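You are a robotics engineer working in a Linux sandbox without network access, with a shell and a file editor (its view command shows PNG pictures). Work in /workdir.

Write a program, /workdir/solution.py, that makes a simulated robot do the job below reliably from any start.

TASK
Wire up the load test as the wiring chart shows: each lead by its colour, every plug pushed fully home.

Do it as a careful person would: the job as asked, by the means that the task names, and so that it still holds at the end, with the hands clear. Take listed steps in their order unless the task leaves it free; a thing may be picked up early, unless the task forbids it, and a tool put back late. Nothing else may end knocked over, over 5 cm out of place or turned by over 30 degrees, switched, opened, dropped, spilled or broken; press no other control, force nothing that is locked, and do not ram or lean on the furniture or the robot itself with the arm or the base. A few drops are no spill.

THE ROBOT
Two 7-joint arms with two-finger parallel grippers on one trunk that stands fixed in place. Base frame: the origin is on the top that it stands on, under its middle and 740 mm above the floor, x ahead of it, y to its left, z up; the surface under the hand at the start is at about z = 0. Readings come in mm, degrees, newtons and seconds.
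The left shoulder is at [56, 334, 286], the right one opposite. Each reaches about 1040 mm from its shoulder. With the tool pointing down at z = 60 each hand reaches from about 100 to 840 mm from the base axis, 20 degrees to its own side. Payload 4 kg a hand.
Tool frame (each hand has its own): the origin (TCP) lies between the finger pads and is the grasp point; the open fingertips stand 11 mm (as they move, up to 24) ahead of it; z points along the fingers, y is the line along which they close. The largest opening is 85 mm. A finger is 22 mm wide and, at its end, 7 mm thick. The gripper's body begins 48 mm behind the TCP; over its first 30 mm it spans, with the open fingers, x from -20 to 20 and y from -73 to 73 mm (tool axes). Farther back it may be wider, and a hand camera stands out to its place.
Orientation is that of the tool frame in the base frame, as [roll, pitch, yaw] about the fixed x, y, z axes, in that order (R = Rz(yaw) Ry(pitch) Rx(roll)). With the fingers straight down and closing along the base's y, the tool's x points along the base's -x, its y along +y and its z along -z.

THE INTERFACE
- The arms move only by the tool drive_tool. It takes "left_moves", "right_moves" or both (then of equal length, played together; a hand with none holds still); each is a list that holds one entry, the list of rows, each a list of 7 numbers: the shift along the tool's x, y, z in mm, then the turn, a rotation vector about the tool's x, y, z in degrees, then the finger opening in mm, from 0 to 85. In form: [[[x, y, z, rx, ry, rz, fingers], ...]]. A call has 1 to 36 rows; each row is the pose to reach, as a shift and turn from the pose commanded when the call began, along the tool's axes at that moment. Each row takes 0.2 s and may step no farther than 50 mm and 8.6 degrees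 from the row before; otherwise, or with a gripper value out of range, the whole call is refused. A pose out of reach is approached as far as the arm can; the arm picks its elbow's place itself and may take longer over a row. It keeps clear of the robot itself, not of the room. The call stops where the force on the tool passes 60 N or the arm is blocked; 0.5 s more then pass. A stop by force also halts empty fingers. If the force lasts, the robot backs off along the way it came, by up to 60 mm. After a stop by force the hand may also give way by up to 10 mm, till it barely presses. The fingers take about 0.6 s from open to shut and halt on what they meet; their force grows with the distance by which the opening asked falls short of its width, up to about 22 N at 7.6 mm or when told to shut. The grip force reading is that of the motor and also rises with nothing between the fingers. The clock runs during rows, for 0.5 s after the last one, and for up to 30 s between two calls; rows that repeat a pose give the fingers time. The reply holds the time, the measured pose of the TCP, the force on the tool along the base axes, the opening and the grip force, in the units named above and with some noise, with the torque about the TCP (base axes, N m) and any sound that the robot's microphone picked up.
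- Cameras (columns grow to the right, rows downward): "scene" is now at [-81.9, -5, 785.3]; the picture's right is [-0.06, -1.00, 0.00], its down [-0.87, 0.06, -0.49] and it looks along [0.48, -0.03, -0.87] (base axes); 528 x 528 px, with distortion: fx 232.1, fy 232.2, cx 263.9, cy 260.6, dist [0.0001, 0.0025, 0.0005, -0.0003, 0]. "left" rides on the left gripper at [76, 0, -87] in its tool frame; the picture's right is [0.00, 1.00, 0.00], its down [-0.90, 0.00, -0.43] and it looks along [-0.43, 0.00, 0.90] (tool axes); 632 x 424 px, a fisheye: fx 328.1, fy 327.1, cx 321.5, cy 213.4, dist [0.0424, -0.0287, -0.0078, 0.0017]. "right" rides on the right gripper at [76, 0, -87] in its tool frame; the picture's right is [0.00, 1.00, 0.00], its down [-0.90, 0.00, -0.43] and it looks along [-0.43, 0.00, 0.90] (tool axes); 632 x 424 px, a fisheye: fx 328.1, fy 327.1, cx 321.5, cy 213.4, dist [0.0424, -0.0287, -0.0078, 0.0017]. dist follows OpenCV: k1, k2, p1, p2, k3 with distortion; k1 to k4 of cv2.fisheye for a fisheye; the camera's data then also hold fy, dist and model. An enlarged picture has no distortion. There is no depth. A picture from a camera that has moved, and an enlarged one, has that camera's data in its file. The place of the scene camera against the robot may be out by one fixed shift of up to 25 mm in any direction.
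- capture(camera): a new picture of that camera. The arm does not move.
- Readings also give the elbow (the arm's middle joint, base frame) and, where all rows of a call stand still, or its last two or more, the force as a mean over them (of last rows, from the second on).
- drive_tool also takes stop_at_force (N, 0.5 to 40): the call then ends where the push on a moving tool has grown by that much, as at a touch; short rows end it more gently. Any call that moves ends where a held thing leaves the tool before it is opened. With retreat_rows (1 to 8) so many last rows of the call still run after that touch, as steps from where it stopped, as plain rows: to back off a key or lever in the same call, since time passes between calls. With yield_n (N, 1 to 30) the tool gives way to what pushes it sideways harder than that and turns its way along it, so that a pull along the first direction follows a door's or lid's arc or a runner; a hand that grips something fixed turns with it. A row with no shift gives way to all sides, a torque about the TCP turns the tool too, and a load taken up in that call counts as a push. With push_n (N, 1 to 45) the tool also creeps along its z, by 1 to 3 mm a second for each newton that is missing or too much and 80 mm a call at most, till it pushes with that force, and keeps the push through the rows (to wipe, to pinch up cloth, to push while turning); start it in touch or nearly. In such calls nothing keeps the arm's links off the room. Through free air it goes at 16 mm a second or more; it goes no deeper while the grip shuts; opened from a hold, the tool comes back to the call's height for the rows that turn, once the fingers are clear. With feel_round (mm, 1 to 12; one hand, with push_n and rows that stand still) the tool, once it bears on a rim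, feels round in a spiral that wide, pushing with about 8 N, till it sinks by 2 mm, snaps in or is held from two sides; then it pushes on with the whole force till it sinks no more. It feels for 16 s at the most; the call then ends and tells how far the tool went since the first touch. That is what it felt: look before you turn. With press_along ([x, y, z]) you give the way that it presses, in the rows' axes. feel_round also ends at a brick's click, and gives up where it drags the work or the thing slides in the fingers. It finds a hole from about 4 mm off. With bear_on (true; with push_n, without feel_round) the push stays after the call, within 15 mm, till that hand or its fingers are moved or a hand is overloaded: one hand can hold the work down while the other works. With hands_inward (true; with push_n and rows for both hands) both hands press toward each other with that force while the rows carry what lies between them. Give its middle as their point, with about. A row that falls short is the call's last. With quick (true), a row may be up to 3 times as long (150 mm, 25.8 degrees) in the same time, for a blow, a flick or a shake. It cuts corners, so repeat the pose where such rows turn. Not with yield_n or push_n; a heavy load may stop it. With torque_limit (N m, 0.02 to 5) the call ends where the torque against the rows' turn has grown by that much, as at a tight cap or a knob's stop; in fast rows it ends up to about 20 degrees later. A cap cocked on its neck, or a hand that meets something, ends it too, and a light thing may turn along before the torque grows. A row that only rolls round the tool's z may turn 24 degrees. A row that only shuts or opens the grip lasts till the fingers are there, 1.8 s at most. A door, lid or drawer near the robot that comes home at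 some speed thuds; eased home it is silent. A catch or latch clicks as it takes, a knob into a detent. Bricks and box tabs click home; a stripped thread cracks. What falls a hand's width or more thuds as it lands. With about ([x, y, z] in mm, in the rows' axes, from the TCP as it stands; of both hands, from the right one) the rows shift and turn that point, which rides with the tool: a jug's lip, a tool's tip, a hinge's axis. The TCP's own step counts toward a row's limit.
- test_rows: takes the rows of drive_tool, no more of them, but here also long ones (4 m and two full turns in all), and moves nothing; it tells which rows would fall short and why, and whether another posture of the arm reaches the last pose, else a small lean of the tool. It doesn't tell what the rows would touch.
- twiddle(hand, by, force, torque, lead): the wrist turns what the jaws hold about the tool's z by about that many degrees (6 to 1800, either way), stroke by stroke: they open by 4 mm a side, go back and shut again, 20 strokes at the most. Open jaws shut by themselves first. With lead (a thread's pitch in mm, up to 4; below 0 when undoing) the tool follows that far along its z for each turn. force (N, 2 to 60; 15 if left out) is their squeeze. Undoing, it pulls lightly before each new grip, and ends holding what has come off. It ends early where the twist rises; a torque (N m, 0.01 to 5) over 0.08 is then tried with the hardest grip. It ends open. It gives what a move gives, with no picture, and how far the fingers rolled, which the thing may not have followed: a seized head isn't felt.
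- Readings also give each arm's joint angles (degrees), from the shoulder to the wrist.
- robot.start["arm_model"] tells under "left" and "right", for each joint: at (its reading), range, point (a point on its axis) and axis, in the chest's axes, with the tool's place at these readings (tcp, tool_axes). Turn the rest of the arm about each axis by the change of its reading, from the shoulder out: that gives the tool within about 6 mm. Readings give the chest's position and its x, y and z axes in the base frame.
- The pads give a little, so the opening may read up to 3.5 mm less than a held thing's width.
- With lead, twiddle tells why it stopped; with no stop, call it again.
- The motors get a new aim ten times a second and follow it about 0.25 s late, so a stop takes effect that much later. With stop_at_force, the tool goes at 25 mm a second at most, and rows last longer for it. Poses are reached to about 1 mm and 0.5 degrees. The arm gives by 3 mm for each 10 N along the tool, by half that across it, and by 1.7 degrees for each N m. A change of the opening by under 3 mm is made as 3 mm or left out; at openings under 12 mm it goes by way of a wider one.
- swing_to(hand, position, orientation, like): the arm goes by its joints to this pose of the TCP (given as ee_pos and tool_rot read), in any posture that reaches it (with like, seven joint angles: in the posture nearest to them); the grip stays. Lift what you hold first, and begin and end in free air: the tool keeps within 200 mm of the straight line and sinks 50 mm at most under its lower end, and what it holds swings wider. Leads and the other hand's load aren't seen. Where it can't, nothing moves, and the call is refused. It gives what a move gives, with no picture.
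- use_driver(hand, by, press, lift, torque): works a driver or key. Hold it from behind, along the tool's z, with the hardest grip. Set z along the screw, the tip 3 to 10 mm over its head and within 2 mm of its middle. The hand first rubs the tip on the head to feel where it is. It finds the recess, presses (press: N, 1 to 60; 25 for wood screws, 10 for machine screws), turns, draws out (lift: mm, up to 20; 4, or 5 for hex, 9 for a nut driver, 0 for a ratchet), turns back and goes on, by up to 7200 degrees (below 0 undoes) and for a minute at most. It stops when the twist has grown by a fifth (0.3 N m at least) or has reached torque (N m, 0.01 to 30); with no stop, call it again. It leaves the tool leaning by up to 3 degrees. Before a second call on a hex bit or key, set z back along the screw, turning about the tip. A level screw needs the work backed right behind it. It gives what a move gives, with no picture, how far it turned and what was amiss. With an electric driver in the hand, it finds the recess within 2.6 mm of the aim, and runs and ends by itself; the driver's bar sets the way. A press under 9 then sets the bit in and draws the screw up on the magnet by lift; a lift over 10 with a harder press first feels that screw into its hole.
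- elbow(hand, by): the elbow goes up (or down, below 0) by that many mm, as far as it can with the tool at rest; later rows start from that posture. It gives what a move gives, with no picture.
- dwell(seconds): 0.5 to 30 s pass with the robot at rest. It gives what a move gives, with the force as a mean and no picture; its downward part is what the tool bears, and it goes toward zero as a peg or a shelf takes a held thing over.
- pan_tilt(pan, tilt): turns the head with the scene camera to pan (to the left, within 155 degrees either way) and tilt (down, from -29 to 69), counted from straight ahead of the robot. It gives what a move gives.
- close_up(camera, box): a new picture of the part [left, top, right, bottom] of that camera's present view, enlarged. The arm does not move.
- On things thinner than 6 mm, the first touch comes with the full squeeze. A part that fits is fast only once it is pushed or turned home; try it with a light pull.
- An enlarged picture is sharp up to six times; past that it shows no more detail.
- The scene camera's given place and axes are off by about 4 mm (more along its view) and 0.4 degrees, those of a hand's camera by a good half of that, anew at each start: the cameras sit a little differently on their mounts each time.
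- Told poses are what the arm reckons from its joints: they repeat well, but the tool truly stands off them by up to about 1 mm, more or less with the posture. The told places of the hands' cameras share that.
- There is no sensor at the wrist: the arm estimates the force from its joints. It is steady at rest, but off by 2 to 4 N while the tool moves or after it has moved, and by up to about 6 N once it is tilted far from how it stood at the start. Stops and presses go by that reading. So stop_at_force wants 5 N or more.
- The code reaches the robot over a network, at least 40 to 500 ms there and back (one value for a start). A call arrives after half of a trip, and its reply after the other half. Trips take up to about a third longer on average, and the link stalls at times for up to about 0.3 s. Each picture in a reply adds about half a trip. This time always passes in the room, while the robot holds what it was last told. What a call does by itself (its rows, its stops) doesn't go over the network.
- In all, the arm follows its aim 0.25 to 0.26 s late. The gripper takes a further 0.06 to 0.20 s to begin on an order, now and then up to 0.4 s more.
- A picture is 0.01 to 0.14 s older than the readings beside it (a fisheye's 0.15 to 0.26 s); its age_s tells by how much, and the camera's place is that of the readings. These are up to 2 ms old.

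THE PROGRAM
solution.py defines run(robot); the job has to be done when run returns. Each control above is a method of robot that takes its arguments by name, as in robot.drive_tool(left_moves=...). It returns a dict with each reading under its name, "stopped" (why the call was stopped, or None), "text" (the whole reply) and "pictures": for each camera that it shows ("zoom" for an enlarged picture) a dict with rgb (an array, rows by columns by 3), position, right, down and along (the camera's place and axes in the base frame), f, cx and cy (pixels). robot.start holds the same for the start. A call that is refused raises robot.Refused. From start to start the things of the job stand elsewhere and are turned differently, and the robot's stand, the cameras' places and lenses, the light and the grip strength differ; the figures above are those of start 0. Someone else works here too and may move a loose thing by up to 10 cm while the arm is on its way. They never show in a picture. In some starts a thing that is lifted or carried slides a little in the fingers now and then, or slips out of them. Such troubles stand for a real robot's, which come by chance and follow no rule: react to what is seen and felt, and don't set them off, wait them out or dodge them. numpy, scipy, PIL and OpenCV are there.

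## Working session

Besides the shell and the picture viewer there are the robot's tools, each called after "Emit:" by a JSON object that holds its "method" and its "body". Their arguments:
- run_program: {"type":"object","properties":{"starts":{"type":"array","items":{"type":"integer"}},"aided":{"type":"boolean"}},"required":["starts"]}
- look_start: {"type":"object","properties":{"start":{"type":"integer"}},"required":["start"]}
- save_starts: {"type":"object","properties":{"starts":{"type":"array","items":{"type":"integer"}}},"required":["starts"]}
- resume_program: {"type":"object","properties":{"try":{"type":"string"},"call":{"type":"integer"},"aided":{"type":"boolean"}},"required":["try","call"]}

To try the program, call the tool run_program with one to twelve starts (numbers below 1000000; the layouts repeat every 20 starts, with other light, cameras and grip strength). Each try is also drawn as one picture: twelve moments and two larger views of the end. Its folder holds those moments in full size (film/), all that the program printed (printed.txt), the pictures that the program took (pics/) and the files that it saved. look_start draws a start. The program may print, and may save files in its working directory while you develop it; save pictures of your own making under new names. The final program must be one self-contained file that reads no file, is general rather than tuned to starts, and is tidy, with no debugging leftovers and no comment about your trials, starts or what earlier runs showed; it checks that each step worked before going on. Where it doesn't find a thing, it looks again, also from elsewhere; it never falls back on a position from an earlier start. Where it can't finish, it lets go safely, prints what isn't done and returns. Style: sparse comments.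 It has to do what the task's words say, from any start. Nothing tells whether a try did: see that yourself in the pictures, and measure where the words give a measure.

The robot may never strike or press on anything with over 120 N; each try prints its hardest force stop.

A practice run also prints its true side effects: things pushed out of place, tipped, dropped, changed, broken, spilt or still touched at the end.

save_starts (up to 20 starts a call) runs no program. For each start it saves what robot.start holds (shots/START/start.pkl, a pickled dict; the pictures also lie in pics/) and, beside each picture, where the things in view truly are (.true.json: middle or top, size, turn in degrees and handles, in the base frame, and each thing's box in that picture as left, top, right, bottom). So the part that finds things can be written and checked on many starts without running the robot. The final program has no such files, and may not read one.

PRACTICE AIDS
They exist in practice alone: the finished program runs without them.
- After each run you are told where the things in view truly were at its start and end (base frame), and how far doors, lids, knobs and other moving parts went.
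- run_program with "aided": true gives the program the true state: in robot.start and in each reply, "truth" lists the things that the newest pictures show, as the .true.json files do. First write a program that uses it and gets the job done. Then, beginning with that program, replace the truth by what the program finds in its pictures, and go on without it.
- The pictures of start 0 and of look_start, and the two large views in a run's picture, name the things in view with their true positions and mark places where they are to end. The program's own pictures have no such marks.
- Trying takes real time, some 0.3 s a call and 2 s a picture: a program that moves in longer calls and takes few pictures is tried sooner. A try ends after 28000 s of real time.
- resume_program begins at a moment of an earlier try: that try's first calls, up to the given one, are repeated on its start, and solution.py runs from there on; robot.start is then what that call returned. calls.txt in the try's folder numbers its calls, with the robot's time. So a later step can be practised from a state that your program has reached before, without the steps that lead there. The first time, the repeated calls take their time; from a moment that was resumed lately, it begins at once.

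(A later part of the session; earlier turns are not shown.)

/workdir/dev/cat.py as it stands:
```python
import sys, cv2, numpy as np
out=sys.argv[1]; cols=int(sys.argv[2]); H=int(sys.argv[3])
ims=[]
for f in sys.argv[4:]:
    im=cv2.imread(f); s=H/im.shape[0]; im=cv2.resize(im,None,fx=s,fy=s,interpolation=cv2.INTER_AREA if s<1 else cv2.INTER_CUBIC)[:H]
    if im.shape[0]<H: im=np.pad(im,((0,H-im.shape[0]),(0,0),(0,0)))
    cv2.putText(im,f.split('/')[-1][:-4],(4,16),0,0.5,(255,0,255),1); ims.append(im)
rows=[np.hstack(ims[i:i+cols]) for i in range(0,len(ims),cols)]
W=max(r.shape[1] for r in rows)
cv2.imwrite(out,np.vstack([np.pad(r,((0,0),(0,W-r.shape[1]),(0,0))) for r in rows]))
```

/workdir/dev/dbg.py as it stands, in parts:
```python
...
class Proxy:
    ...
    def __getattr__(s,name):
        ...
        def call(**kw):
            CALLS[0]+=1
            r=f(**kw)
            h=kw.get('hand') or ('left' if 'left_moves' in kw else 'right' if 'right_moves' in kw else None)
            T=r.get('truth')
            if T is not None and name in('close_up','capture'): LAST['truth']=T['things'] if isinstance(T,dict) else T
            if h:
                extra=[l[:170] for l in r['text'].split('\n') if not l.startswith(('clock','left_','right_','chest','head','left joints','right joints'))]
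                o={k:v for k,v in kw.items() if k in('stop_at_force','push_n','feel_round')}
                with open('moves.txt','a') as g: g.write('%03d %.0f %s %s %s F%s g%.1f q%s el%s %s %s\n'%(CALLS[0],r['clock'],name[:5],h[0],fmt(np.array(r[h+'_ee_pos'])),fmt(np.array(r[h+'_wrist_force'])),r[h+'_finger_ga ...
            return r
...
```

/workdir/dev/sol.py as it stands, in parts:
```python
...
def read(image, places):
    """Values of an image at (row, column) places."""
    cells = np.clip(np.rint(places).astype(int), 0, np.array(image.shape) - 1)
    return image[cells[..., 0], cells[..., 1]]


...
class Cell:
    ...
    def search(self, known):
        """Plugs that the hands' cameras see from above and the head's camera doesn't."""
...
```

View /workdir/dev/v.png

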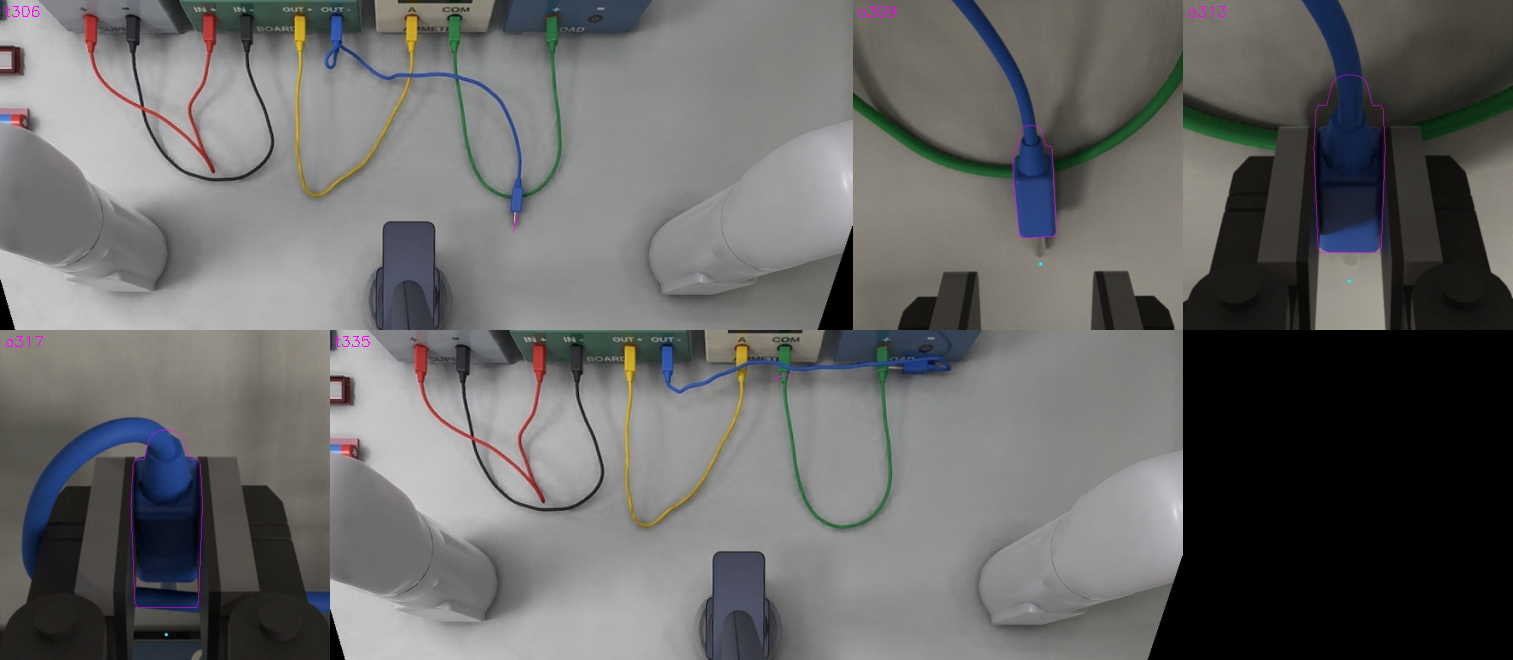

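```bash
cd /workdir; cat > /tmp/t.py <<'E'
import re,glob,numpy as np
for run in sorted(glob.glob('runs/021*')):
    L=open(run+'/moves.txt').read().split('\n')
    P=lambda l:np.array(re.search(r'\[([^\]]*)\]',l)[1].split(),float)
    F=lambda l:re.search(r'F\[([^\]]*)\]',l)[1].split()[0]
    for i,l in enumerate(L):
        if 'push_n' in l:
            print(run[-3:],l[:3],'feel' if 'feel' in l else 'rock','snap' if 'snap' in l else '    ','F',F(l),' | '.join('%s F%s g%s'%(np.round(P(L[i+k])-P(l)).astype(int),F(L[i+k]),re.search(r' g(\S+)',L[i+k])[1])+('!' if 'stopped' in L[i+k] else '') for k in(1,2)))
E
python /tmp/t.py | head -40; grep -h "60 N\|passed\|leant" runs/021_start131/moves.txt | cut -c1-330; grep "^324 \|^326 " runs/021_start135/moves.txt | cut -c100-600
```

```text
121 078 rock snap F -27.7 [0 0 0] F-0.80 g23.9 | [ 13   2 147] F-1.2 g23.9
122 067 rock snap F -27.8 [0 0 0] F-0.40 g23.5 | [  5   2 146] F-0.40 g23.5
122 113 feel      F -0.10 [0 0 0] F-0.70 g11.9! | [12  0 -2] F-27.3 g11.9
122 115 rock snap F -27.3 [0 0 0] F0.10 g24.1 | [14  1 93] F0.80 g24.1
122 212 rock snap F -28.6 [0 0 0] F-0.60 g23.5 | [  1   1 150] F-0.30 g23.5
122 315 rock snap F -28.8 [0 0 0] F-1.5 g23.5 | [  3   0 147] F-0.30 g23.5
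122 350 rock snap F -29.5 [0 0 0] F0.10 g23.5 | [ 12  -2 147] F-0.60 g23.5
123 140 rock snap F -27.9 [0 0 0] F-0.90 g24.1 | [ 14  -1 145] F0.60 g23.7
124 044 rock snap F -26.7 [0 0 0] F-0.60 g23.5 | [  2   2 142] F-0.50 g23.5
124 122 feel      F -1.6 [0 0 0] F-1.5 g11.9! | [ 8 -1 -2] F-28.6 g11.9
124 124 rock snap F -28.6 [0 0 0] F-0.80 g23.5 | [ 13   3 146] F-1.4 g23.5
124 172 feel      F 0.20 [6 0 0] F0.50 g11.9! | [6 0 0] F0.60 g23.5
124 256 rock snap F -28.8 [0 0 0] F1.0 g23.5 | [  8  -4 145] F0.30 g23.5
129 191 rock snap F -27.4 [0 0 0] F-0.70 g23.5 | [ 11  -1 144] F-1.0 g23.5
129 298 rock snap F -28.4 [0 0 0] F1.2 g23.5 | [ -5   1 151] F-1.7 g23.5
130 057 rock snap F -27.0 [0 0 0] F-3.6 g24.1 | [  9  -2 134] F-2.5 g24.1
130 080 rock snap F -27.5 [0 0 0] F-2.5 g24.1 | [  2  -1 146] F-1.8 g24.1
130 126 rock snap F -28.5 [0 0 0] F0.90 g24.1 | [ -2   2 150] F0.70 g24.1
130 366 feel      F -6.1 [-11   1   0] F2.1 g11.9 | [-35  -1   0] F1.7 g11.9
130 375 feel      F -0.40 [ 4 -1  0] F1.4 g11.9! | [15 -1  0] F-28.0 g12.2
130 377 rock snap F -28.0 [0 0 0] F2.1 g24.1 | [ -4   4 141] F0.90 g24.1
131 078 rock snap F -27.4 [ 2 -5  0] F-23.2 g24.1 | [ 13   1 147] F0.10 g24.1
131 288 rock snap F -28.4 [0 0 0] F-0.30 g24.1 | [ 11   1 147] F-0.30 g24.1
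132 091 feel      F 1.2 [1 1 0] F0.40 g12.0! | [15  1 -2] F-28.1 g12.0
132 093 rock snap F -28.1 [0 0 0] F0.40 g24.0 | [  8   1 130] F-0.40 g24.0
132 250 rock snap F -27.3 [0 0 0] F-0.40 g24.0 | [  0   0 147] F-0.10 g24.0
132 411 rock snap F -27.1 [0 0 0] F-0.60 g24.0 | [ -5   1 144] F-0.10 g24.0
135 092 rock snap F -28.6 [0 0 0] F-0.80 g23.5 | [ 14  -2 145] F-0.70 g23.5
135 115 rock snap F -28.4 [0 0 0] F-0.60 g23.5 | [  5  -2 149] F0.20 g23.5
135 216 rock snap F -29.4 [0 0 0] F-0.10 g23.5 | [  6  -2 153] F-0.50 g23.5
135 298 feel      F -2.6 [1 0 0] F-2.1 g12.0! | [10  0 -2] F-26.8 g12.0
135 300 rock snap F -26.8 [0 0 0] F-2.2 g24.0 | [  1   0 142] F-1.2 g24.0
135 324 feel      F -3.1 [1 0 1] F-1.9 g12.0! | [ 3 -1  2] F-27.5 g12.0
135 326 rock      F -27.5 [0 0 0] F-1.8 g15.6 | [13  1 -2] F-2.5 g16.1!
136 043 feel      F -0.40 [0 0 0] F-0.40 g11.9! | [ 8  0 -2] F-27.2 g11.9
136 045 rock snap F -27.2 [0 0 0] F-0.30 g24.1 | [  8   0 145] F-0.20 g24.1
136 091 feel      F -0.40 [3 1 0] F1.8 g11.9! | [ 8  1 -2] F-28.3 g11.9
136 093 rock snap F -28.3 [0 0 0] F0.70 g24.1 | [ 18 -10 153] F0.60 g24.1
136 316 rock snap F -27.0 [0 0 0] F1.0 g24.1 | [ 10  -2 147] F0.20 g24.1
137 171 feel      F -4.0 [5 0 0] F-2.0 g12.2! | [ 5  0 -1] F-0.70 g23.9
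144 329 drive r [193.0 101.8 27.5] F[0.60 1.4 -0.70] g12.0 q[ 67  51  -7  85   4  60 -10] el[190 -29 549]  ['stops so far: 1, the hardest at 60 N', 'stopped in row 1 (right hand): the force on the tool passed its limit at 60 N (the readings are from after the stop); the commanded pose is now the measured one']
145 330 drive r [193.0 102.3 29.0] F[0.70 1.5 -0.40] g12.3 q[ 67  51  -7  85   4  60 -10] el[188 -30 550]  ['stops so far: 1, the hardest at 60 N']
147 332 drive r [193.0 102.2 28.9] F[0.80 1.2 -0.90] g17.9 q[ 67  51  -7  85   4  60 -10] el[188 -30 550]  ['stops so far: 1, the hardest at 60 N']
148 333 drive r [187.4 90.4 28.7] F[0.90 0.90 -0.80] g17.9 q[ 67  49  -7  88   4  58 -10] el[186 -34 557]  ['stops so far: 1, the hardest at 60 N']
149 334 drive r [187.4 90.4 28.7] F[0.90 1.0 -0.80] g12.0 q[ 67  49  -7  88   4  58 -10] el[186 -34 557]  ['stops so far: 1, the hardest at 60 N']
150 336 drive r [187.4 90.5 28.7] F[0.90 1.0 -0.80] g12.9 q[ 67  49  -7  88   4  58 -10] el[186 -34 557]  ['stops so far: 1, the hardest at 60 N']
151 337 drive r [187.4 90.5 28.7] F[0.90 1.0 -0.90] g24.4 q[ 67  49  -7  88   4  58 -10] el[186 -34 557]  ['stops so far: 1, the hardest at 60 N']
152 339 drive r [193.5 104.3 200.0] F[2.2 0.00 -0.30] g24.4 q[66 37 -8 75  3 83 -9] el[166 -94 619]  ['stops so far: 1, the hardest at 60 N']
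153 348 swing r [420.3 -394.8 492.2] F[2.1 0.90 0.40] g24.4 q[ 14 -12  10  90  16  75 150] el[ -26 -359  696]  ['stops so far: 1, the hardest at 60 N']
157 359 swing r [181.7 83.4 189.8] F[1.4 -0.70 -0.10] g24.4 q[69 31 -8 88  7 71  9] el[ 140 -130  646]  ['stops so far: 1, the hardest at 60 N']
158 361 drive r [181.8 83.3 98.1] F[2.5 0.50 0.80] g24.4 q[70 38 -8 94  9 58  7] el[155 -85 615]  ['stops so far: 1, the hardest at 60 N']
160 362 drive r [180.4 77.5 54.9] F[0.90 1.1 -0.90] g24.4 q[70 42 -8 97 10 51  6] el[160 -66 597]  ['stops so far: 1, the hardest at 60 N']
161 364 drive r [179.8 72.5 30.0] F[0.90 0.20 0.20] g24.4 q[ 70  44  -7 100  11  46   5] el[162 -55 588] {'stop_at_force': 10} ['stops so far: 1, the hardest at 60 N']
162 365 drive r [179.9 72.7 30.5] F[1.3 0.70 1.3] g12.0 q[ 70  44  -7 100  11  46   5] el[161 -54 588]  ['stops so far: 1, the hardest at 60 N']
164 369 drive r [179.7 80.6 89.6] F[0.90 0.40 -1.6] g12.0 q[70 38 -8 96 10 56  6] el[154 -84 614] {'stop_at_force': 12} ['stops so far: 1, the hardest at 60 N']
165 373 drive r [299.4 173.6 57.0] F[1.7 -0.80 0.00] g12.0 q[ 50  51 -29  82  34  53  88] el[270 -79 551]  ['stops so far: 1, the hardest at 60 N']
167 375 drive r [302.8 173.3 61.6] F[0.50 0.50 0.50] g12.0 q[ 61  48 -20  88  43  49  75] el[215 -60 567]  ['stops so far: 1, the hardest at 60 N']
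169 376 drive r [319.3 174.7 58.9] F[0.90 0.70 0.30] g12.0 q[ 54  50 -25  84  38  51  84] el[252 -72 557]  ['stops so far: 1, the hardest at 60 N']
170 377 drive r [322.2 174.5 58.3] F[0.80 0.60 0.30] g12.0 q[ 53  50 -25  83  38  51  85] el[255 -73 555]  ['stops so far: 1, the hardest at 60 N']
171 380 drive r [339.2 174.9 59.3] F[-0.60 0.40 -0.20] g12.0 q[ 52  51 -25  82  38  52  87] el[264 -76 551] {'stop_at_force': 11} ['stops so far: 1, the hardest at 60 N', "stopped in row 14 (right hand): the force on the tool changed by as much as was asked; the commanded pose now lies on the row's line, as far along as the tool
172 384 drive r [345.8 175.2 59.3] F[-0.90 -0.80 -0.20] g12.0 q[ 51  51 -26  81  38  52  89] el[269 -78 550] {'stop_at_force': 24} ['heard: snap', 'stops so far: 1, the hardest at 60 N', "stopped in row 15 (right hand): the force on the tool changed by as much as was asked; the commanded pose now lies on the row's line, as far a
173 385 drive r [346.5 175.4 59.3] F[1.4 -0.50 -0.10] g24.1 q[ 51  51 -25  81  38  52  88] el[267 -77 550]  ['stops so far: 1, the hardest at 60 N']
174 389 drive r [336.8 175.2 170.5] F[2.0 -0.20 -1.1] g24.1 q[ 84  41  33  77 -14  60 127] el[ 92 -47 597]  ['right hand out of reach, approached as far as the arm can: row 5 (row 5: the arm would meet the other arm; short by 30.0 mm and 0.0 degrees)', 'stops so far: 1, the hardest at 60 N']
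175 393 swing r [419.9 -395.2 492.1] F[4.5 1.0 -0.10] g24.1 q[ 15 -12  10  90  17  75 150] el[ -25 -359  697]  ['stops so far: 1, the hardest at 60 N']
179 404 swing l [212.5 112.6 189.9] F[0.60 0.00 -0.90] g24.1 q[ 41  11 -24 120  12  59  23] el[126 280 698]  ['stops so far: 1, the hardest at 60 N']
180 406 drive l [211.3 112.1 95.1] F[-0.60 0.60 0.00] g24.1 q[ 46  24 -20 127  21  41  12] el[183 210 670]  ['stops so far: 1, the hardest at 60 N']
182 407 drive l [213.6 121.0 50.6] F[-0.20 1.3 -0.80] g24.1 q[ 48  30 -15 131  25  31   5] el[206 174 647]  ['stops so far: 1, the hardest at 60 N']
183 409 drive l [213.6 124.3 26.1] F[0.00 0.40 -0.70] g24.1 q[ 51  34 -11 132  29  25   2] el[211 148 632] {'stop_at_force': 10} ['stops so far: 1, the hardest at 60 N']
184 410 drive l [213.6 124.3 26.2] F[0.10 0.50 -0.40] g12.0 q[ 51  34 -11 132  29  25   2] el[211 148 632]  ['stops so far: 1, the hardest at 60 N']
186 433 drive l [260.3 -77.8 519.6] F[-0.30 0.90 0.00] g12.0 q[ 46   3 -34  73  24  80  95] el[ 79 318 705] {'stop_at_force': 12} ['stops so far: 1, the hardest at 60 N']
187 437 drive l [223.2 -41.4 310.8] F[-0.60 1.2 -0.30] g12.0 q[ 44  15 -36  92  17  75  96] el[141 260 692]  ['stops so far: 1, the hardest at 60 N']
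188 441 drive l [299.0 71.6 51.8] F[0.10 1.4 1.1] g12.0 q[ 35  32 -19 126  36  24  94] el[243 205 643]  ['stops so far: 1, the hardest at 60 N']
190 443 drive l [305.6 71.7 57.1] F[0.20 -0.10 -0.30] g12.0 q[ 62  29   5 133  52  14  71] el[159 149 653]  ['stops so far: 1, the hardest at 60 N']
192 444 drive l [320.4 72.7 56.0] F[0.50 1.5 0.60] g12.0 q[ 46  30  -7 128  43  19  85] el[208 180 649]  ['stops so far: 1, the hardest at 60 N']
193 445 drive l [324.1 72.7 54.9] F[1.2 -0.50 -0.70] g12.0 q[ 45  30  -8 127  42  20  87] el[214 182 649]  ['stops so far: 1, the hardest at 60 N']
194 448 drive l [342.4 72.8 55.7] F[-2.0 0.10 -1.2] g12.0 q[ 41  31 -10 125  42  21  90] el[226 190 646] {'stop_at_force': 11} ['stops so far: 1, the hardest at 60 N', "stopped in row 14 (left hand): the force on the tool changed by as much as was asked; the commanded pose now lies on the row's line, as far along as the tool got
195 451 drive l [347.7 73.0 55.9] F[-1.9 0.70 -0.40] g12.0 q[ 39  31 -12 124  41  22  92] el[234 194 643] {'stop_at_force': 24} ['heard: snap', 'stops so far: 1, the hardest at 60 N', "stopped in row 11 (left hand): the force on the tool changed by as much as was asked; the commanded pose now lies on the row's line, as far along
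196 452 drive l [347.5 73.0 56.0] F[0.60 0.80 -1.2] g24.1 q[ 40  31 -10 125  42  21  91] el[231 192 644]  ['stops so far: 1, the hardest at 60 N']
197 454 drive l [337.1 73.1 199.7] F[0.70 1.0 -0.30] g24.1 q[ 26  14 -28 115  21  47 112] el[153 290 693]  ['stops so far: 1, the hardest at 60 N']
198 457 swing l [419.4 394.9 492.3] F[0.50 -0.50 -1.2] g24.1 q[ 14 -12  10  90  16  75 150] el[-27 358 697]  ['stops so far: 1, the hardest at 60 N']
202 467 swing r [155.1 -83.4 189.6] F[0.50 1.4 0.30] g24.1 q[ 57  11 -22 120  11  58  26] el[ 109 -265  699]  ['stops so far: 1, the hardest at 60 N']
203 468 drive r [155.5 -84.6 95.4] F[2.1 -0.30 1.2] g30.0 q[ 61  23 -18 128  21  40  14] el[ 144 -184  672]  ['stops so far: 1, the hardest at 60 N']
205 470 drive r [155.1 -88.7 50.5] F[1.4 0.20 0.30] g30.0 q[ 65  30 -14 132  28  30  10] el[ 154 -141  649]  ['stops so far: 1, the hardest at 60 N']
206 471 drive r [156.5 -93.7 26.1] F[-0.10 -0.20 0.70] g30.0 q[ 67  34 -11 133  31  25   6] el[ 156 -114  634] {'stop_at_force': 10} ['stops so far: 1, the hardest at 60 N']
207 473 drive r [156.4 -93.8 26.1] F[-0.20 -0.20 1.1] g12.0 q[ 67  34 -11 133  31  25   6] el[ 156 -114  634]  ['stops so far: 1, the hardest at 60 N']
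208 474 drive r [156.3 -94.0 26.0] F[0.00 0.00 0.80] g12.0 q[ 67  34 -11 133  31  25   6] el[ 155 -114  634]  ['stops so far: 1, the hardest at 60 N']
210 478 drive r [152.5 -86.8 90.4] F[1.1 -0.60 -0.30] g12.0 q[ 61  24 -19 129  22  39  14] el[ 146 -181  670] {'stop_at_force': 12} ['stops so far: 1, the hardest at 60 N']
211 482 drive r [293.3 -52.0 53.3] F[-0.30 1.4 1.4] g12.0 q[ 32  34 -28 124  44  29  84] el[ 262 -207  634]  ['stops so far: 1, the hardest at 60 N']
213 483 drive r [299.0 -53.4 56.1] F[0.40 0.70 -1.7] g12.0 q[ 58  30  -4 130  59  20  62] el[ 177 -151  649]  ['stops so far: 1, the hardest at 60 N']
215 485 drive r [314.9 -53.0 54.9] F[1.3 -0.20 -0.90] g12.0 q[ 44  31 -14 126  49  23  78] el[ 221 -179  643]  ['stops so far: 1, the hardest at 60 N']
216 486 drive r [316.7 -52.8 54.1] F[1.1 -0.30 -0.30] g12.0 q[ 44  32 -14 126  49  23  78] el[ 222 -178  643]  ['stops so far: 1, the hardest at 60 N']
217 489 drive r [335.7 -52.7 54.8] F[1.1 0.40 0.30] g12.0 q[ 40  33 -16 123  47  24  83] el[ 238 -187  640] {'stop_at_force': 11} ['stops so far: 1, the hardest at 60 N', "stopped in row 13 (right hand): the force on the tool changed by as much as was asked; the commanded pose now lies on the row's line, as far along as the tool
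218 492 drive r [341.7 -52.6 54.9] F[1.0 -0.70 0.70] g12.0 q[ 38  33 -17 122  47  26  84] el[ 243 -191  638] {'stop_at_force': 24} ['heard: snap', 'stops so far: 1, the hardest at 60 N', "stopped in row 12 (right hand): the force on the tool changed by as much as was asked; the commanded pose now lies on the row's line, as far a
219 493 drive r [341.8 -52.6 55.3] F[1.9 0.20 0.70] g24.1 q[ 39  33 -16 123  48  24  83] el[ 239 -188  638]  ['stops so far: 1, the hardest at 60 N']
220 495 drive r [330.5 -52.4 200.0] F[1.6 0.60 -1.5] g24.1 q[ 25  16 -34 113  26  48 105] el[ 167 -284  690]  ['stops so far: 1, the hardest at 60 N']
221 498 swing r [419.5 -396.1 491.8] F[3.4 1.0 0.10] g24.1 q[ 14 -12   9  91  16  75 150] el[ -28 -358  696]  ['stops so far: 1, the hardest at 60 N']
225 508 swing r [214.9 -138.6 189.8] F[2.0 -0.60 1.2] g24.1 q[ 35   8 -28 123  13  57  31] el[ 114 -298  702]  ['stops so far: 1, the hardest at 60 N']
226 509 drive r [214.0 -138.9 95.0] F[1.1 0.00 1.4] g24.1 q[ 41  22 -23 132  25  38  16] el[ 182 -228  675]  ['stops so far: 1, the hardest at 60 N']
228 510 drive r [215.6 -143.9 50.6] F[0.20 -1.0 1.7] g24.1 q[ 44  29 -18 135  32  29   8] el[ 211 -188  652]  ['stops so far: 1, the hardest at 60 N']
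229 512 drive r [216.8 -148.2 26.7] F[0.60 0.70 0.80] g24.1 q[ 48  33 -12 137  38  23   2] el[ 217 -158  636] {'stop_at_force': 10} ['stops so far: 1, the hardest at 60 N']
230 513 drive r [216.9 -148.0 26.6] F[0.80 0.60 0.50] g12.0 q[ 49  33 -12 137  38  22   2] el[ 215 -157  637]  ['stops so far: 1, the hardest at 60 N']
232 536 drive r [259.6 48.2 519.0] F[0.30 -0.40 -1.5] g12.0 q[ 41   2 -38  72  24  85  98] el[  75 -324  705] {'stop_at_force': 12} ['stops so far: 1, the hardest at 60 N']
233 540 drive r [225.3 178.4 309.7] F[-0.70 -0.30 -0.40] g12.0 q[ 56  35 -40  65  30  87  87] el[ 197 -135  631]  ['stops so far: 1, the hardest at 60 N']
234 543 drive r [296.8 260.2 54.1] F[-0.50 1.3 -0.70] g12.0 q[ 56  61 -33  62  37  64  89] el[269 -28 492]  ['stops so far: 1, the hardest at 60 N']
236 545 drive r [303.1 260.0 57.1] F[-0.30 0.50 -0.50] g12.0 q[ 63  58 -26  66  44  62  80] el[226 -12 507]  ['stops so far: 1, the hardest at 60 N']
238 546 drive r [319.4 260.7 54.8] F[-0.20 0.70 0.30] g12.0 q[ 59  60 -28  63  42  62  85] el[250 -20 499]  ['stops so far: 1, the hardest at 60 N']
239 547 drive r [320.6 261.6 55.2] F[0.10 0.60 0.70] g12.0 q[ 59  60 -28  62  41  63  85] el[251 -18 495]  ['stops so far: 1, the hardest at 60 N']
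240 551 drive r [338.9 261.2 55.2] F[-0.40 -1.0 1.0] g12.0 q[ 58  61 -28  60  41  64  88] el[258 -22 492] {'stop_at_force': 11} ['stops so far: 1, the hardest at 60 N', "stopped in row 14 (right hand): the force on the tool changed by as much as was asked; the commanded pose now lies on the row's line, as far along as the tool g
241 554 drive r [344.5 261.5 55.8] F[-1.1 -1.1 2.7] g12.0 q[ 57  61 -29  59  41  65  89] el[262 -21 487] {'stop_at_force': 24} ['heard: snap', 'stops so far: 1, the hardest at 60 N', "stopped in row 14 (right hand): the force on the tool changed by as much as was asked; the commanded pose now lies on the row's line, as far along
242 555 drive r [344.9 260.6 54.8] F[0.70 0.00 0.30] g24.1 q[ 57  61 -28  60  41  63  88] el[261 -23 490]  ['stops so far: 1, the hardest at 60 N']
243 557 drive r [333.6 260.6 200.5] F[1.6 1.1 -0.10] g24.1 q[ 58  52 -31  51  37  80  95] el[236 -49 544]  ['stops so far: 1, the hardest at 60 N']
244 560 swing r [419.7 -395.4 491.7] F[3.2 0.90 0.70] g24.1 q[ 15 -12  11  90  17  75 150] el[ -27 -359  696]  ['stops so far: 1, the hardest at 60 N']
248 569 swing r [158.2 94.3 189.5] F[2.0 -1.1 2.0] g24.1 q[76 29 -9 91 14 67 40] el[ 114 -132  653]  ['stops so far: 1, the hardest at 60 N']
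249 571 drive r [158.6 93.0 95.3] F[1.3 0.00 -0.10] g24.1 q[76 37 -9 98 17 53 36] el[124 -85 622]  ['stops so far: 1, the hardest at 60 N']
251 572 drive r [160.8 89.7 50.9] F[0.90 1.3 0.10] g24.1 q[ 76  41  -8 101  20  46  36] el[128 -62 603]  ['stops so far: 1, the hardest at 60 N']
252 574 drive r [164.8 86.8 25.8] F[0.80 0.30 0.10] g24.1 q[ 76  43  -7 102  21  42  36] el[132 -48 589] {'stop_at_force': 10} ['stops so far: 1, the hardest at 60 N']
253 576 drive r [164.8 86.9 25.9] F[0.80 0.40 0.40] g12.0 q[ 76  43  -7 102  21  42  36] el[132 -48 589]  ['stops so far: 1, the hardest at 60 N']
255 579 drive r [158.2 92.9 89.8] F[0.50 -1.0 -1.3] g12.0 q[ 76  37 -10  99  18  52  38] el[126 -83 619] {'stop_at_force': 12} ['stops so far: 1, the hardest at 60 N']
256 582 drive r [299.8 131.8 53.0] F[2.1 0.10 1.9] g12.0 q[ 52  46 -21  92  28  44  92] el[250 -94 579]  ['stops so far: 1, the hardest at 60 N']
258 584 drive r [305.7 131.9 57.4] F[2.0 -0.10 -0.60] g12.0 q[ 63  43 -11  96  38  41  78] el[193 -73 591]  ['stops so far: 1, the hardest at 60 N']
260 586 drive r [320.4 133.0 54.8] F[-0.40 -0.40 0.80] g12.0 q[ 58  44 -15  94  35  42  85] el[220 -80 584]  ['stops so far: 1, the hardest at 60 N']
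261 586 drive r [322.8 133.1 54.3] F[-0.30 -0.40 0.80] g12.0 q[ 57  45 -15  93  35  42  85] el[223 -81 583]  ['stops so far: 1, the hardest at 60 N']
262 590 drive r [340.3 133.1 54.8] F[-0.40 -0.80 0.20] g12.0 q[ 55  45 -16  92  35  43  87] el[233 -84 580] {'stop_at_force': 11} ['stops so far: 1, the hardest at 60 N', "stopped in row 14 (right hand): the force on the tool changed by as much as was asked; the commanded pose now lies on the row's line, as far along as the tool
263 593 drive r [346.4 133.2 54.7] F[2.1 1.5 -0.40] g12.0 q[ 54  46 -16  91  35  43  88] el[238 -86 579] {'stop_at_force': 24} ['heard: snap', 'stops so far: 1, the hardest at 60 N', "stopped in row 11 (right hand): the force on the tool changed by as much as was asked; the commanded pose now lies on the row's line, as far along
264 594 drive r [344.0 132.8 54.3] F[0.10 0.30 0.00] g24.1 q[ 55  46 -15  92  35  43  87] el[235 -84 579]  ['stops so far: 1, the hardest at 60 N']
265 596 drive r [332.9 132.4 199.9] F[1.5 0.40 -0.60] g24.1 q[ 52  34 -22  84  28  62  96] el[ 206 -148  634]  ['stops so far: 1, the hardest at 60 N']
266 599 swing r [419.6 -395.4 491.7] F[2.4 0.60 -1.0] g24.1 q[ 13 -12   9  90  16  75 150] el[ -27 -356  696]  ['stops so far: 1, the hardest at 60 N']
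270 617 swing l [227.0 -219.8 189.6] F[-1.2 0.80 0.70] g24.1 q[  64   36   -6   79   -4   56 -133] el[170 108 625]  ['stops so far: 1, the hardest at 60 N']
271 618 drive l [226.7 -219.5 94.5] F[-0.40 0.60 -0.10] g24.1 q[  65   43   -6   85   -5   43 -132] el[185  72 593]  ['stops so far: 1, the hardest at 60 N']
273 620 drive l [224.5 -227.5 51.4] F[-1.3 1.6 0.50] g24.1 q[  65   47   -6   85   -5   38 -131] el[192  48 569]  ['stops so far: 1, the hardest at 60 N']
274 622 drive l [223.2 -232.4 26.3] F[-0.40 1.1 0.60] g24.1 q[  66   50   -5   85   -5   36 -131] el[193  35 555] {'stop_at_force': 10} ['stops so far: 1, the hardest at 60 N']
275 623 drive l [223.1 -232.2 25.9] F[-1.0 1.1 0.70] g12.0 q[  66   50   -5   85   -5   36 -131] el[193  35 555]  ['stops so far: 1, the hardest at 60 N']
277 636 drive l [242.5 -95.5 294.7] F[-0.10 0.40 -1.2] g12.0 q[ 46  40 -38  60  15 101 -29] el[250 138 609] {'stop_at_force': 12} ['stops so far: 1, the hardest at 60 N']
278 648 drive l [259.4 46.6 520.0] F[0.50 -0.60 -0.90] g12.0 q[ 18  -1 -55  73  24  98 110] el[ 51 342 706] {'stop_at_force': 12} ['stops so far: 1, the hardest at 60 N']
279 652 drive l [250.5 -76.9 294.7] F[-0.30 -0.10 -0.10] g12.0 q[ 37  28 -52  83  30  82  88] el[222 216 657]  ['stops so far: 1, the hardest at 60 N']
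280 656 drive l [295.0 -222.0 53.6] F[0.10 0.20 -0.30] g12.0 q[ 50  59 -40  71  44  62  82] el[295  58 504]  ['stops so far: 1, the hardest at 60 N']
282 658 drive l [299.6 -221.9 57.3] F[-0.30 0.30 -0.80] g12.0 q[ 58  56 -32  77  52  60  71] el[248  38 524]  ['stops so far: 1, the hardest at 60 N']
284 659 drive l [316.3 -222.1 57.4] F[0.10 -0.60 -0.70] g12.0 q[ 51  58 -37  72  47  62  81] el[286  55 510]  ['stops so far: 1, the hardest at 60 N']
285 660 drive l [319.4 -222.3 57.2] F[-0.40 0.30 -0.30] g12.0 q[ 51  58 -37  71  46  62  82] el[289  56 509]  ['stops so far: 1, the hardest at 60 N']
286 664 drive l [339.6 -221.8 56.5] F[-1.7 -0.40 -0.60] g12.0 q[ 50  59 -37  69  46  63  85] el[297  56 502] {'stop_at_force': 11} ['stops so far: 1, the hardest at 60 N', "stopped in row 16 (left hand): the force on the tool changed by as much as was asked; the commanded pose now lies on the row's line, as far along as the tool
287 667 drive l [347.1 -222.7 56.2] F[1.9 -3.5 -2.3] g12.0 q[ 49  59 -37  68  46  63  86] el[301  59 500] {'stop_at_force': 24} ['stops so far: 1, the hardest at 60 N', "stopped in row 13 (left hand): the force on the tool changed by as much as was asked; the commanded pose now lies on the row's line, as far along as the tool go
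288 671 drive l [351.8 -222.8 55.0] F[-28.4 8.4 3.3] g12.0 q[ 48  61 -38  66  44  65  89] el[307  60 494] {'push_n': 28} ['heard: snap', 'stops so far: 1, the hardest at 60 N']
289 673 drive l [351.7 -222.8 55.2] F[-0.30 -0.40 0.00] g24.1 q[ 48  60 -38  66  44  65  89] el[307  60 494]  ['stops so far: 1, the hardest at 60 N']
290 675 drive l [363.1 -221.4 201.6] F[-0.30 0.00 -0.10] g24.1 q[ 49  51 -40  56  40  80  95] el[278  87 552]  ['stops so far: 1, the hardest at 60 N']
291 678 swing l [419.6 395.1 492.1] F[0.50 -1.1 -0.10] g24.1 q[ 15 -12  10  91  17  75 150] el[-28 359 696]  ['stops so far: 1, the hardest at 60 N']
295 687 swing l [169.9 6.8 189.7] F[0.10 0.00 -0.40] g24.1 q[ 72  21 -11 106  17  66  33] el[111 183 677]  ['stops so far: 1, the hardest at 60 N']
296 688 drive l [171.0 6.7 93.8] F[1.3 0.40 0.20] g24.1 q[ 74  32 -10 112  21  51  26] el[126 117 643]  ['stops so far: 1, the hardest at 60 N']
298 690 drive l [175.6 18.1 50.3] F[-0.10 -1.2 -0.70] g24.1 q[ 75  36  -8 117  27  41  25] el[129  93 626]  ['stops so far: 1, the hardest at 60 N']
299 692 drive l [179.7 22.9 27.2] F[-0.20 -0.70 0.70] g24.1 q[ 76  38  -6 119  30  36  23] el[128  76 614] {'stop_at_force': 10} ['stops so far: 1, the hardest at 60 N']
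300 693 drive l [179.5 22.5 27.6] F[2.2 0.30 2.4] g12.0 q[ 76  38  -6 119  30  36  23] el[128  76 614]  ['stops so far: 1, the hardest at 60 N']
302 696 drive l [171.2 13.1 89.3] F[0.30 -0.10 -0.40] g12.0 q[ 75  31 -10 115  24  47  28] el[120 121 646] {'stop_at_force': 12} ['stops so far: 1, the hardest at 60 N']
303 700 drive l [291.2 -100.6 56.8] F[-0.60 0.00 0.10] g12.0 q[ 49  43 -23  98  31  42  89] el[251 115 592]  ['stops so far: 1, the hardest at 60 N']
305 701 drive l [297.5 -102.1 60.2] F[-0.40 -0.30 -0.90] g12.0 q[ 62  40 -13 103  41  38  74] el[193  90 605]  ['stops so far: 1, the hardest at 60 N']
307 703 drive l [310.2 -100.2 56.1] F[-0.10 0.00 -0.50] g12.0 q[ 63  41 -10 103  44  37  72] el[188  84 602]  ['stops so far: 1, the hardest at 60 N']
308 704 drive l [313.7 -101.0 57.5] F[0.20 -0.30 0.20] g12.0 q[ 63  41 -10 103  44  38  72] el[189  84 602]  ['stops so far: 1, the hardest at 60 N']
309 708 drive l [336.0 -101.7 55.4] F[-0.50 -1.1 -4.2] g12.0 q[ 59  42 -11 101  43  38  76] el[206  87 596] {'stop_at_force': 11} ['stops so far: 1, the hardest at 60 N', "stopped in row 16 (left hand): the force on the tool changed by as much as was asked; the commanded pose now lies on the row's line, as far along as the tool 
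310 711 drive l [341.2 -101.7 55.6] F[-2.0 -1.4 -2.9] g12.0 q[ 58  42 -12 100  43  38  77] el[212  89 596] {'stop_at_force': 24} ['heard: snap', 'stops so far: 1, the hardest at 60 N', "stopped in row 12 (left hand): the force on the tool changed by as much as was asked; the commanded pose now lies on the row's line, as far alon
311 712 drive l [341.3 -100.9 58.1] F[-0.60 -0.10 -0.50] g24.1 q[ 59  42 -11 101  44  38  76] el[207  89 597]  ['stops so far: 1, the hardest at 60 N']
312 714 drive l [324.6 -100.9 200.4] F[0.30 -0.10 0.10] g24.1 q[ 55  29 -20  94  33  57  88] el[179 166 654]  ['stops so far: 1, the hardest at 60 N']
313 717 swing l [419.8 395.2 492.2] F[0.20 -1.8 -0.80] g24.1 q[ 15 -12  11  90  17  75 150] el[-25 359 697]  ['stops so far: 1, the hardest at 60 N']
 526] {'push_n': 9, 'feel_round': 5} ['the left tool went since the first touch: [3.5, -0.4, 7.8]', 'stopped in row 5 (left hand): it sank and bears again, or is held from two sides; the commanded pose is now the measured one']
8 515] {'push_n': 28} 
```

```bash
cd /workdir; sed -i "s/'chest','head',/'chest','head','stops so far',/" dev/dbg.py; r=runs/021_start; python dev/cat.py dev/v.png 4 250 ${r}130/t229.jpg ${r}130/t238.jpg ${r}130/t272.jpg ${r}130/o232.jpg  ${r}131/t127.jpg ${r}131/o130.jpg ${r}131/t138.jpg ${r}131/o141.jpg ${r}132/t281.jpg ${r}132/o284.jpg ${r}132/o370.jpg ${r}132/o383.jpg; grep "^238 HAUL\|pinched\|hooked" ${r}130/log.txt | head -3 | cut -c1-120
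```

```text
238 HAUL left blue [233.0 -187.0 24.0 90.0 0.00 0.00] [138.3 -70.0 38.0 180.0 0.00 0.00]
242 pinched 23.9 2.9
243 hooked [180.1 -112.2 98.5 148.1 -0.60 -0.20] stopped in row 13 (left hand): the force on the tool changed by as much
```

View /workdir/dev/v.png

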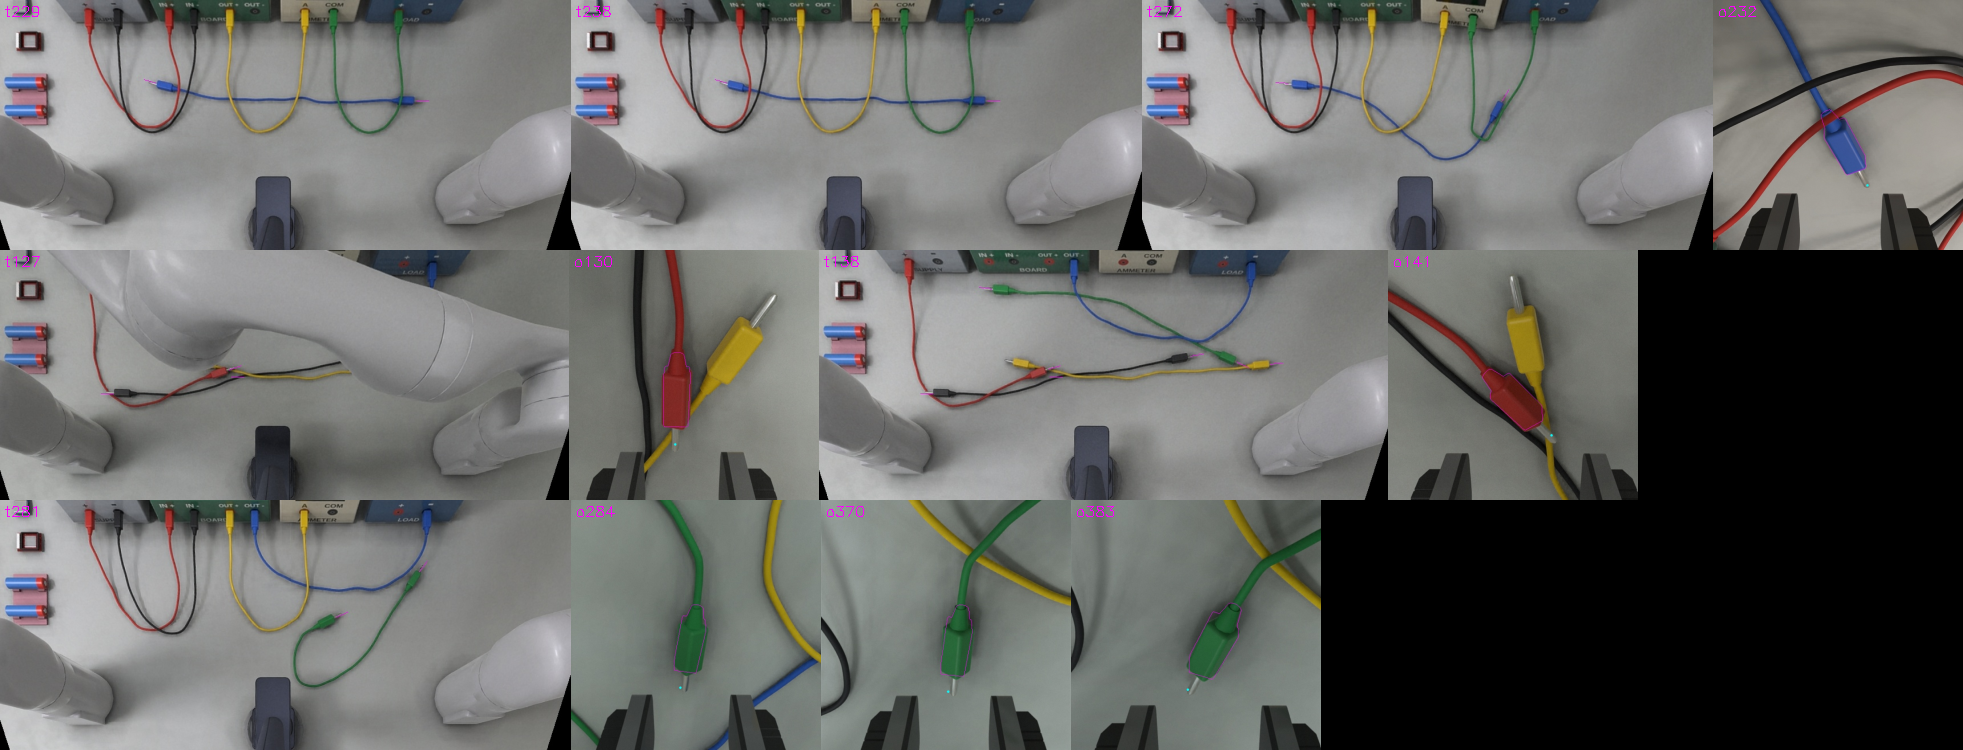

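```bash
cd /workdir; r=runs/021_start131; grep "^1[12][0-9] " $r/moves.txt | sed -n 4,14p | cut -c1-300; grep "^1[12][0-9] " $r/log.txt | grep -v " err\| unit" | cut -c1-230 | head -12
```

```text
113 269 drive r [343.6 308.9 58.6] F[1.5 1.4 0.10] g24.1 q[ 64  65 -20  45  32  69  95] el[229  13 460]  
114 270 drive r [332.0 309.2 199.9] F[1.1 0.70 -1.0] g24.1 q[ 67  59 -21  32  30  87 101] el[206   0 501]  
116 275 drive r [331.9 308.6 221.3] F[1.7 1.0 -0.70] g24.1 q[ 87  67  83  31 -62  98 127] el[ 91  60 441]  ['right hand out of reach, approached as far as the arm can: row 1 (row 1: the arm would meet the other arm; short by 11.0 mm and 0.0 degrees)']
121 284 swing l [396.1 208.1 210.5] F[-0.10 0.60 -0.30] g24.1 q[  4  14 -18 110   5  56 154] el[161 328 694]  
124 286 drive l [396.0 208.8 400.8] F[-0.80 1.0 -0.40] g24.1 q[  2   6 -19  82   2  90 157] el[105 333 703]  
128 294 swing r [186.7 114.6 190.3] F[2.3 0.60 0.20] g24.1 q[73 33 -6 83  9 73 24] el[ 132 -108  636]  
129 296 drive r [186.5 114.1 98.0] F[0.00 1.2 0.10] g24.1 q[73 40 -6 89 11 59 22] el[143 -68 604]  
111 pushed 11 False 6.1
112 pushed 24 True 0.73
115 swing refused it found no way there; nothing moved
117 swing refused it found no way there; nothing moved
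120 check 0 0.00
123 swing refused it found no way there; nothing moved
125 swing refused it found no way there; nothing moved
125 inspect 0
125 check 5 0.00
126 swing refused it found no way there; nothing moved
127 inspect 5
127 plugs ((red [193.0 95.0] 288.0 0.96) (yel [185.0 33.0] 90.0 0.63) (bla [156.0 262.0] 90.0 0.82))
```

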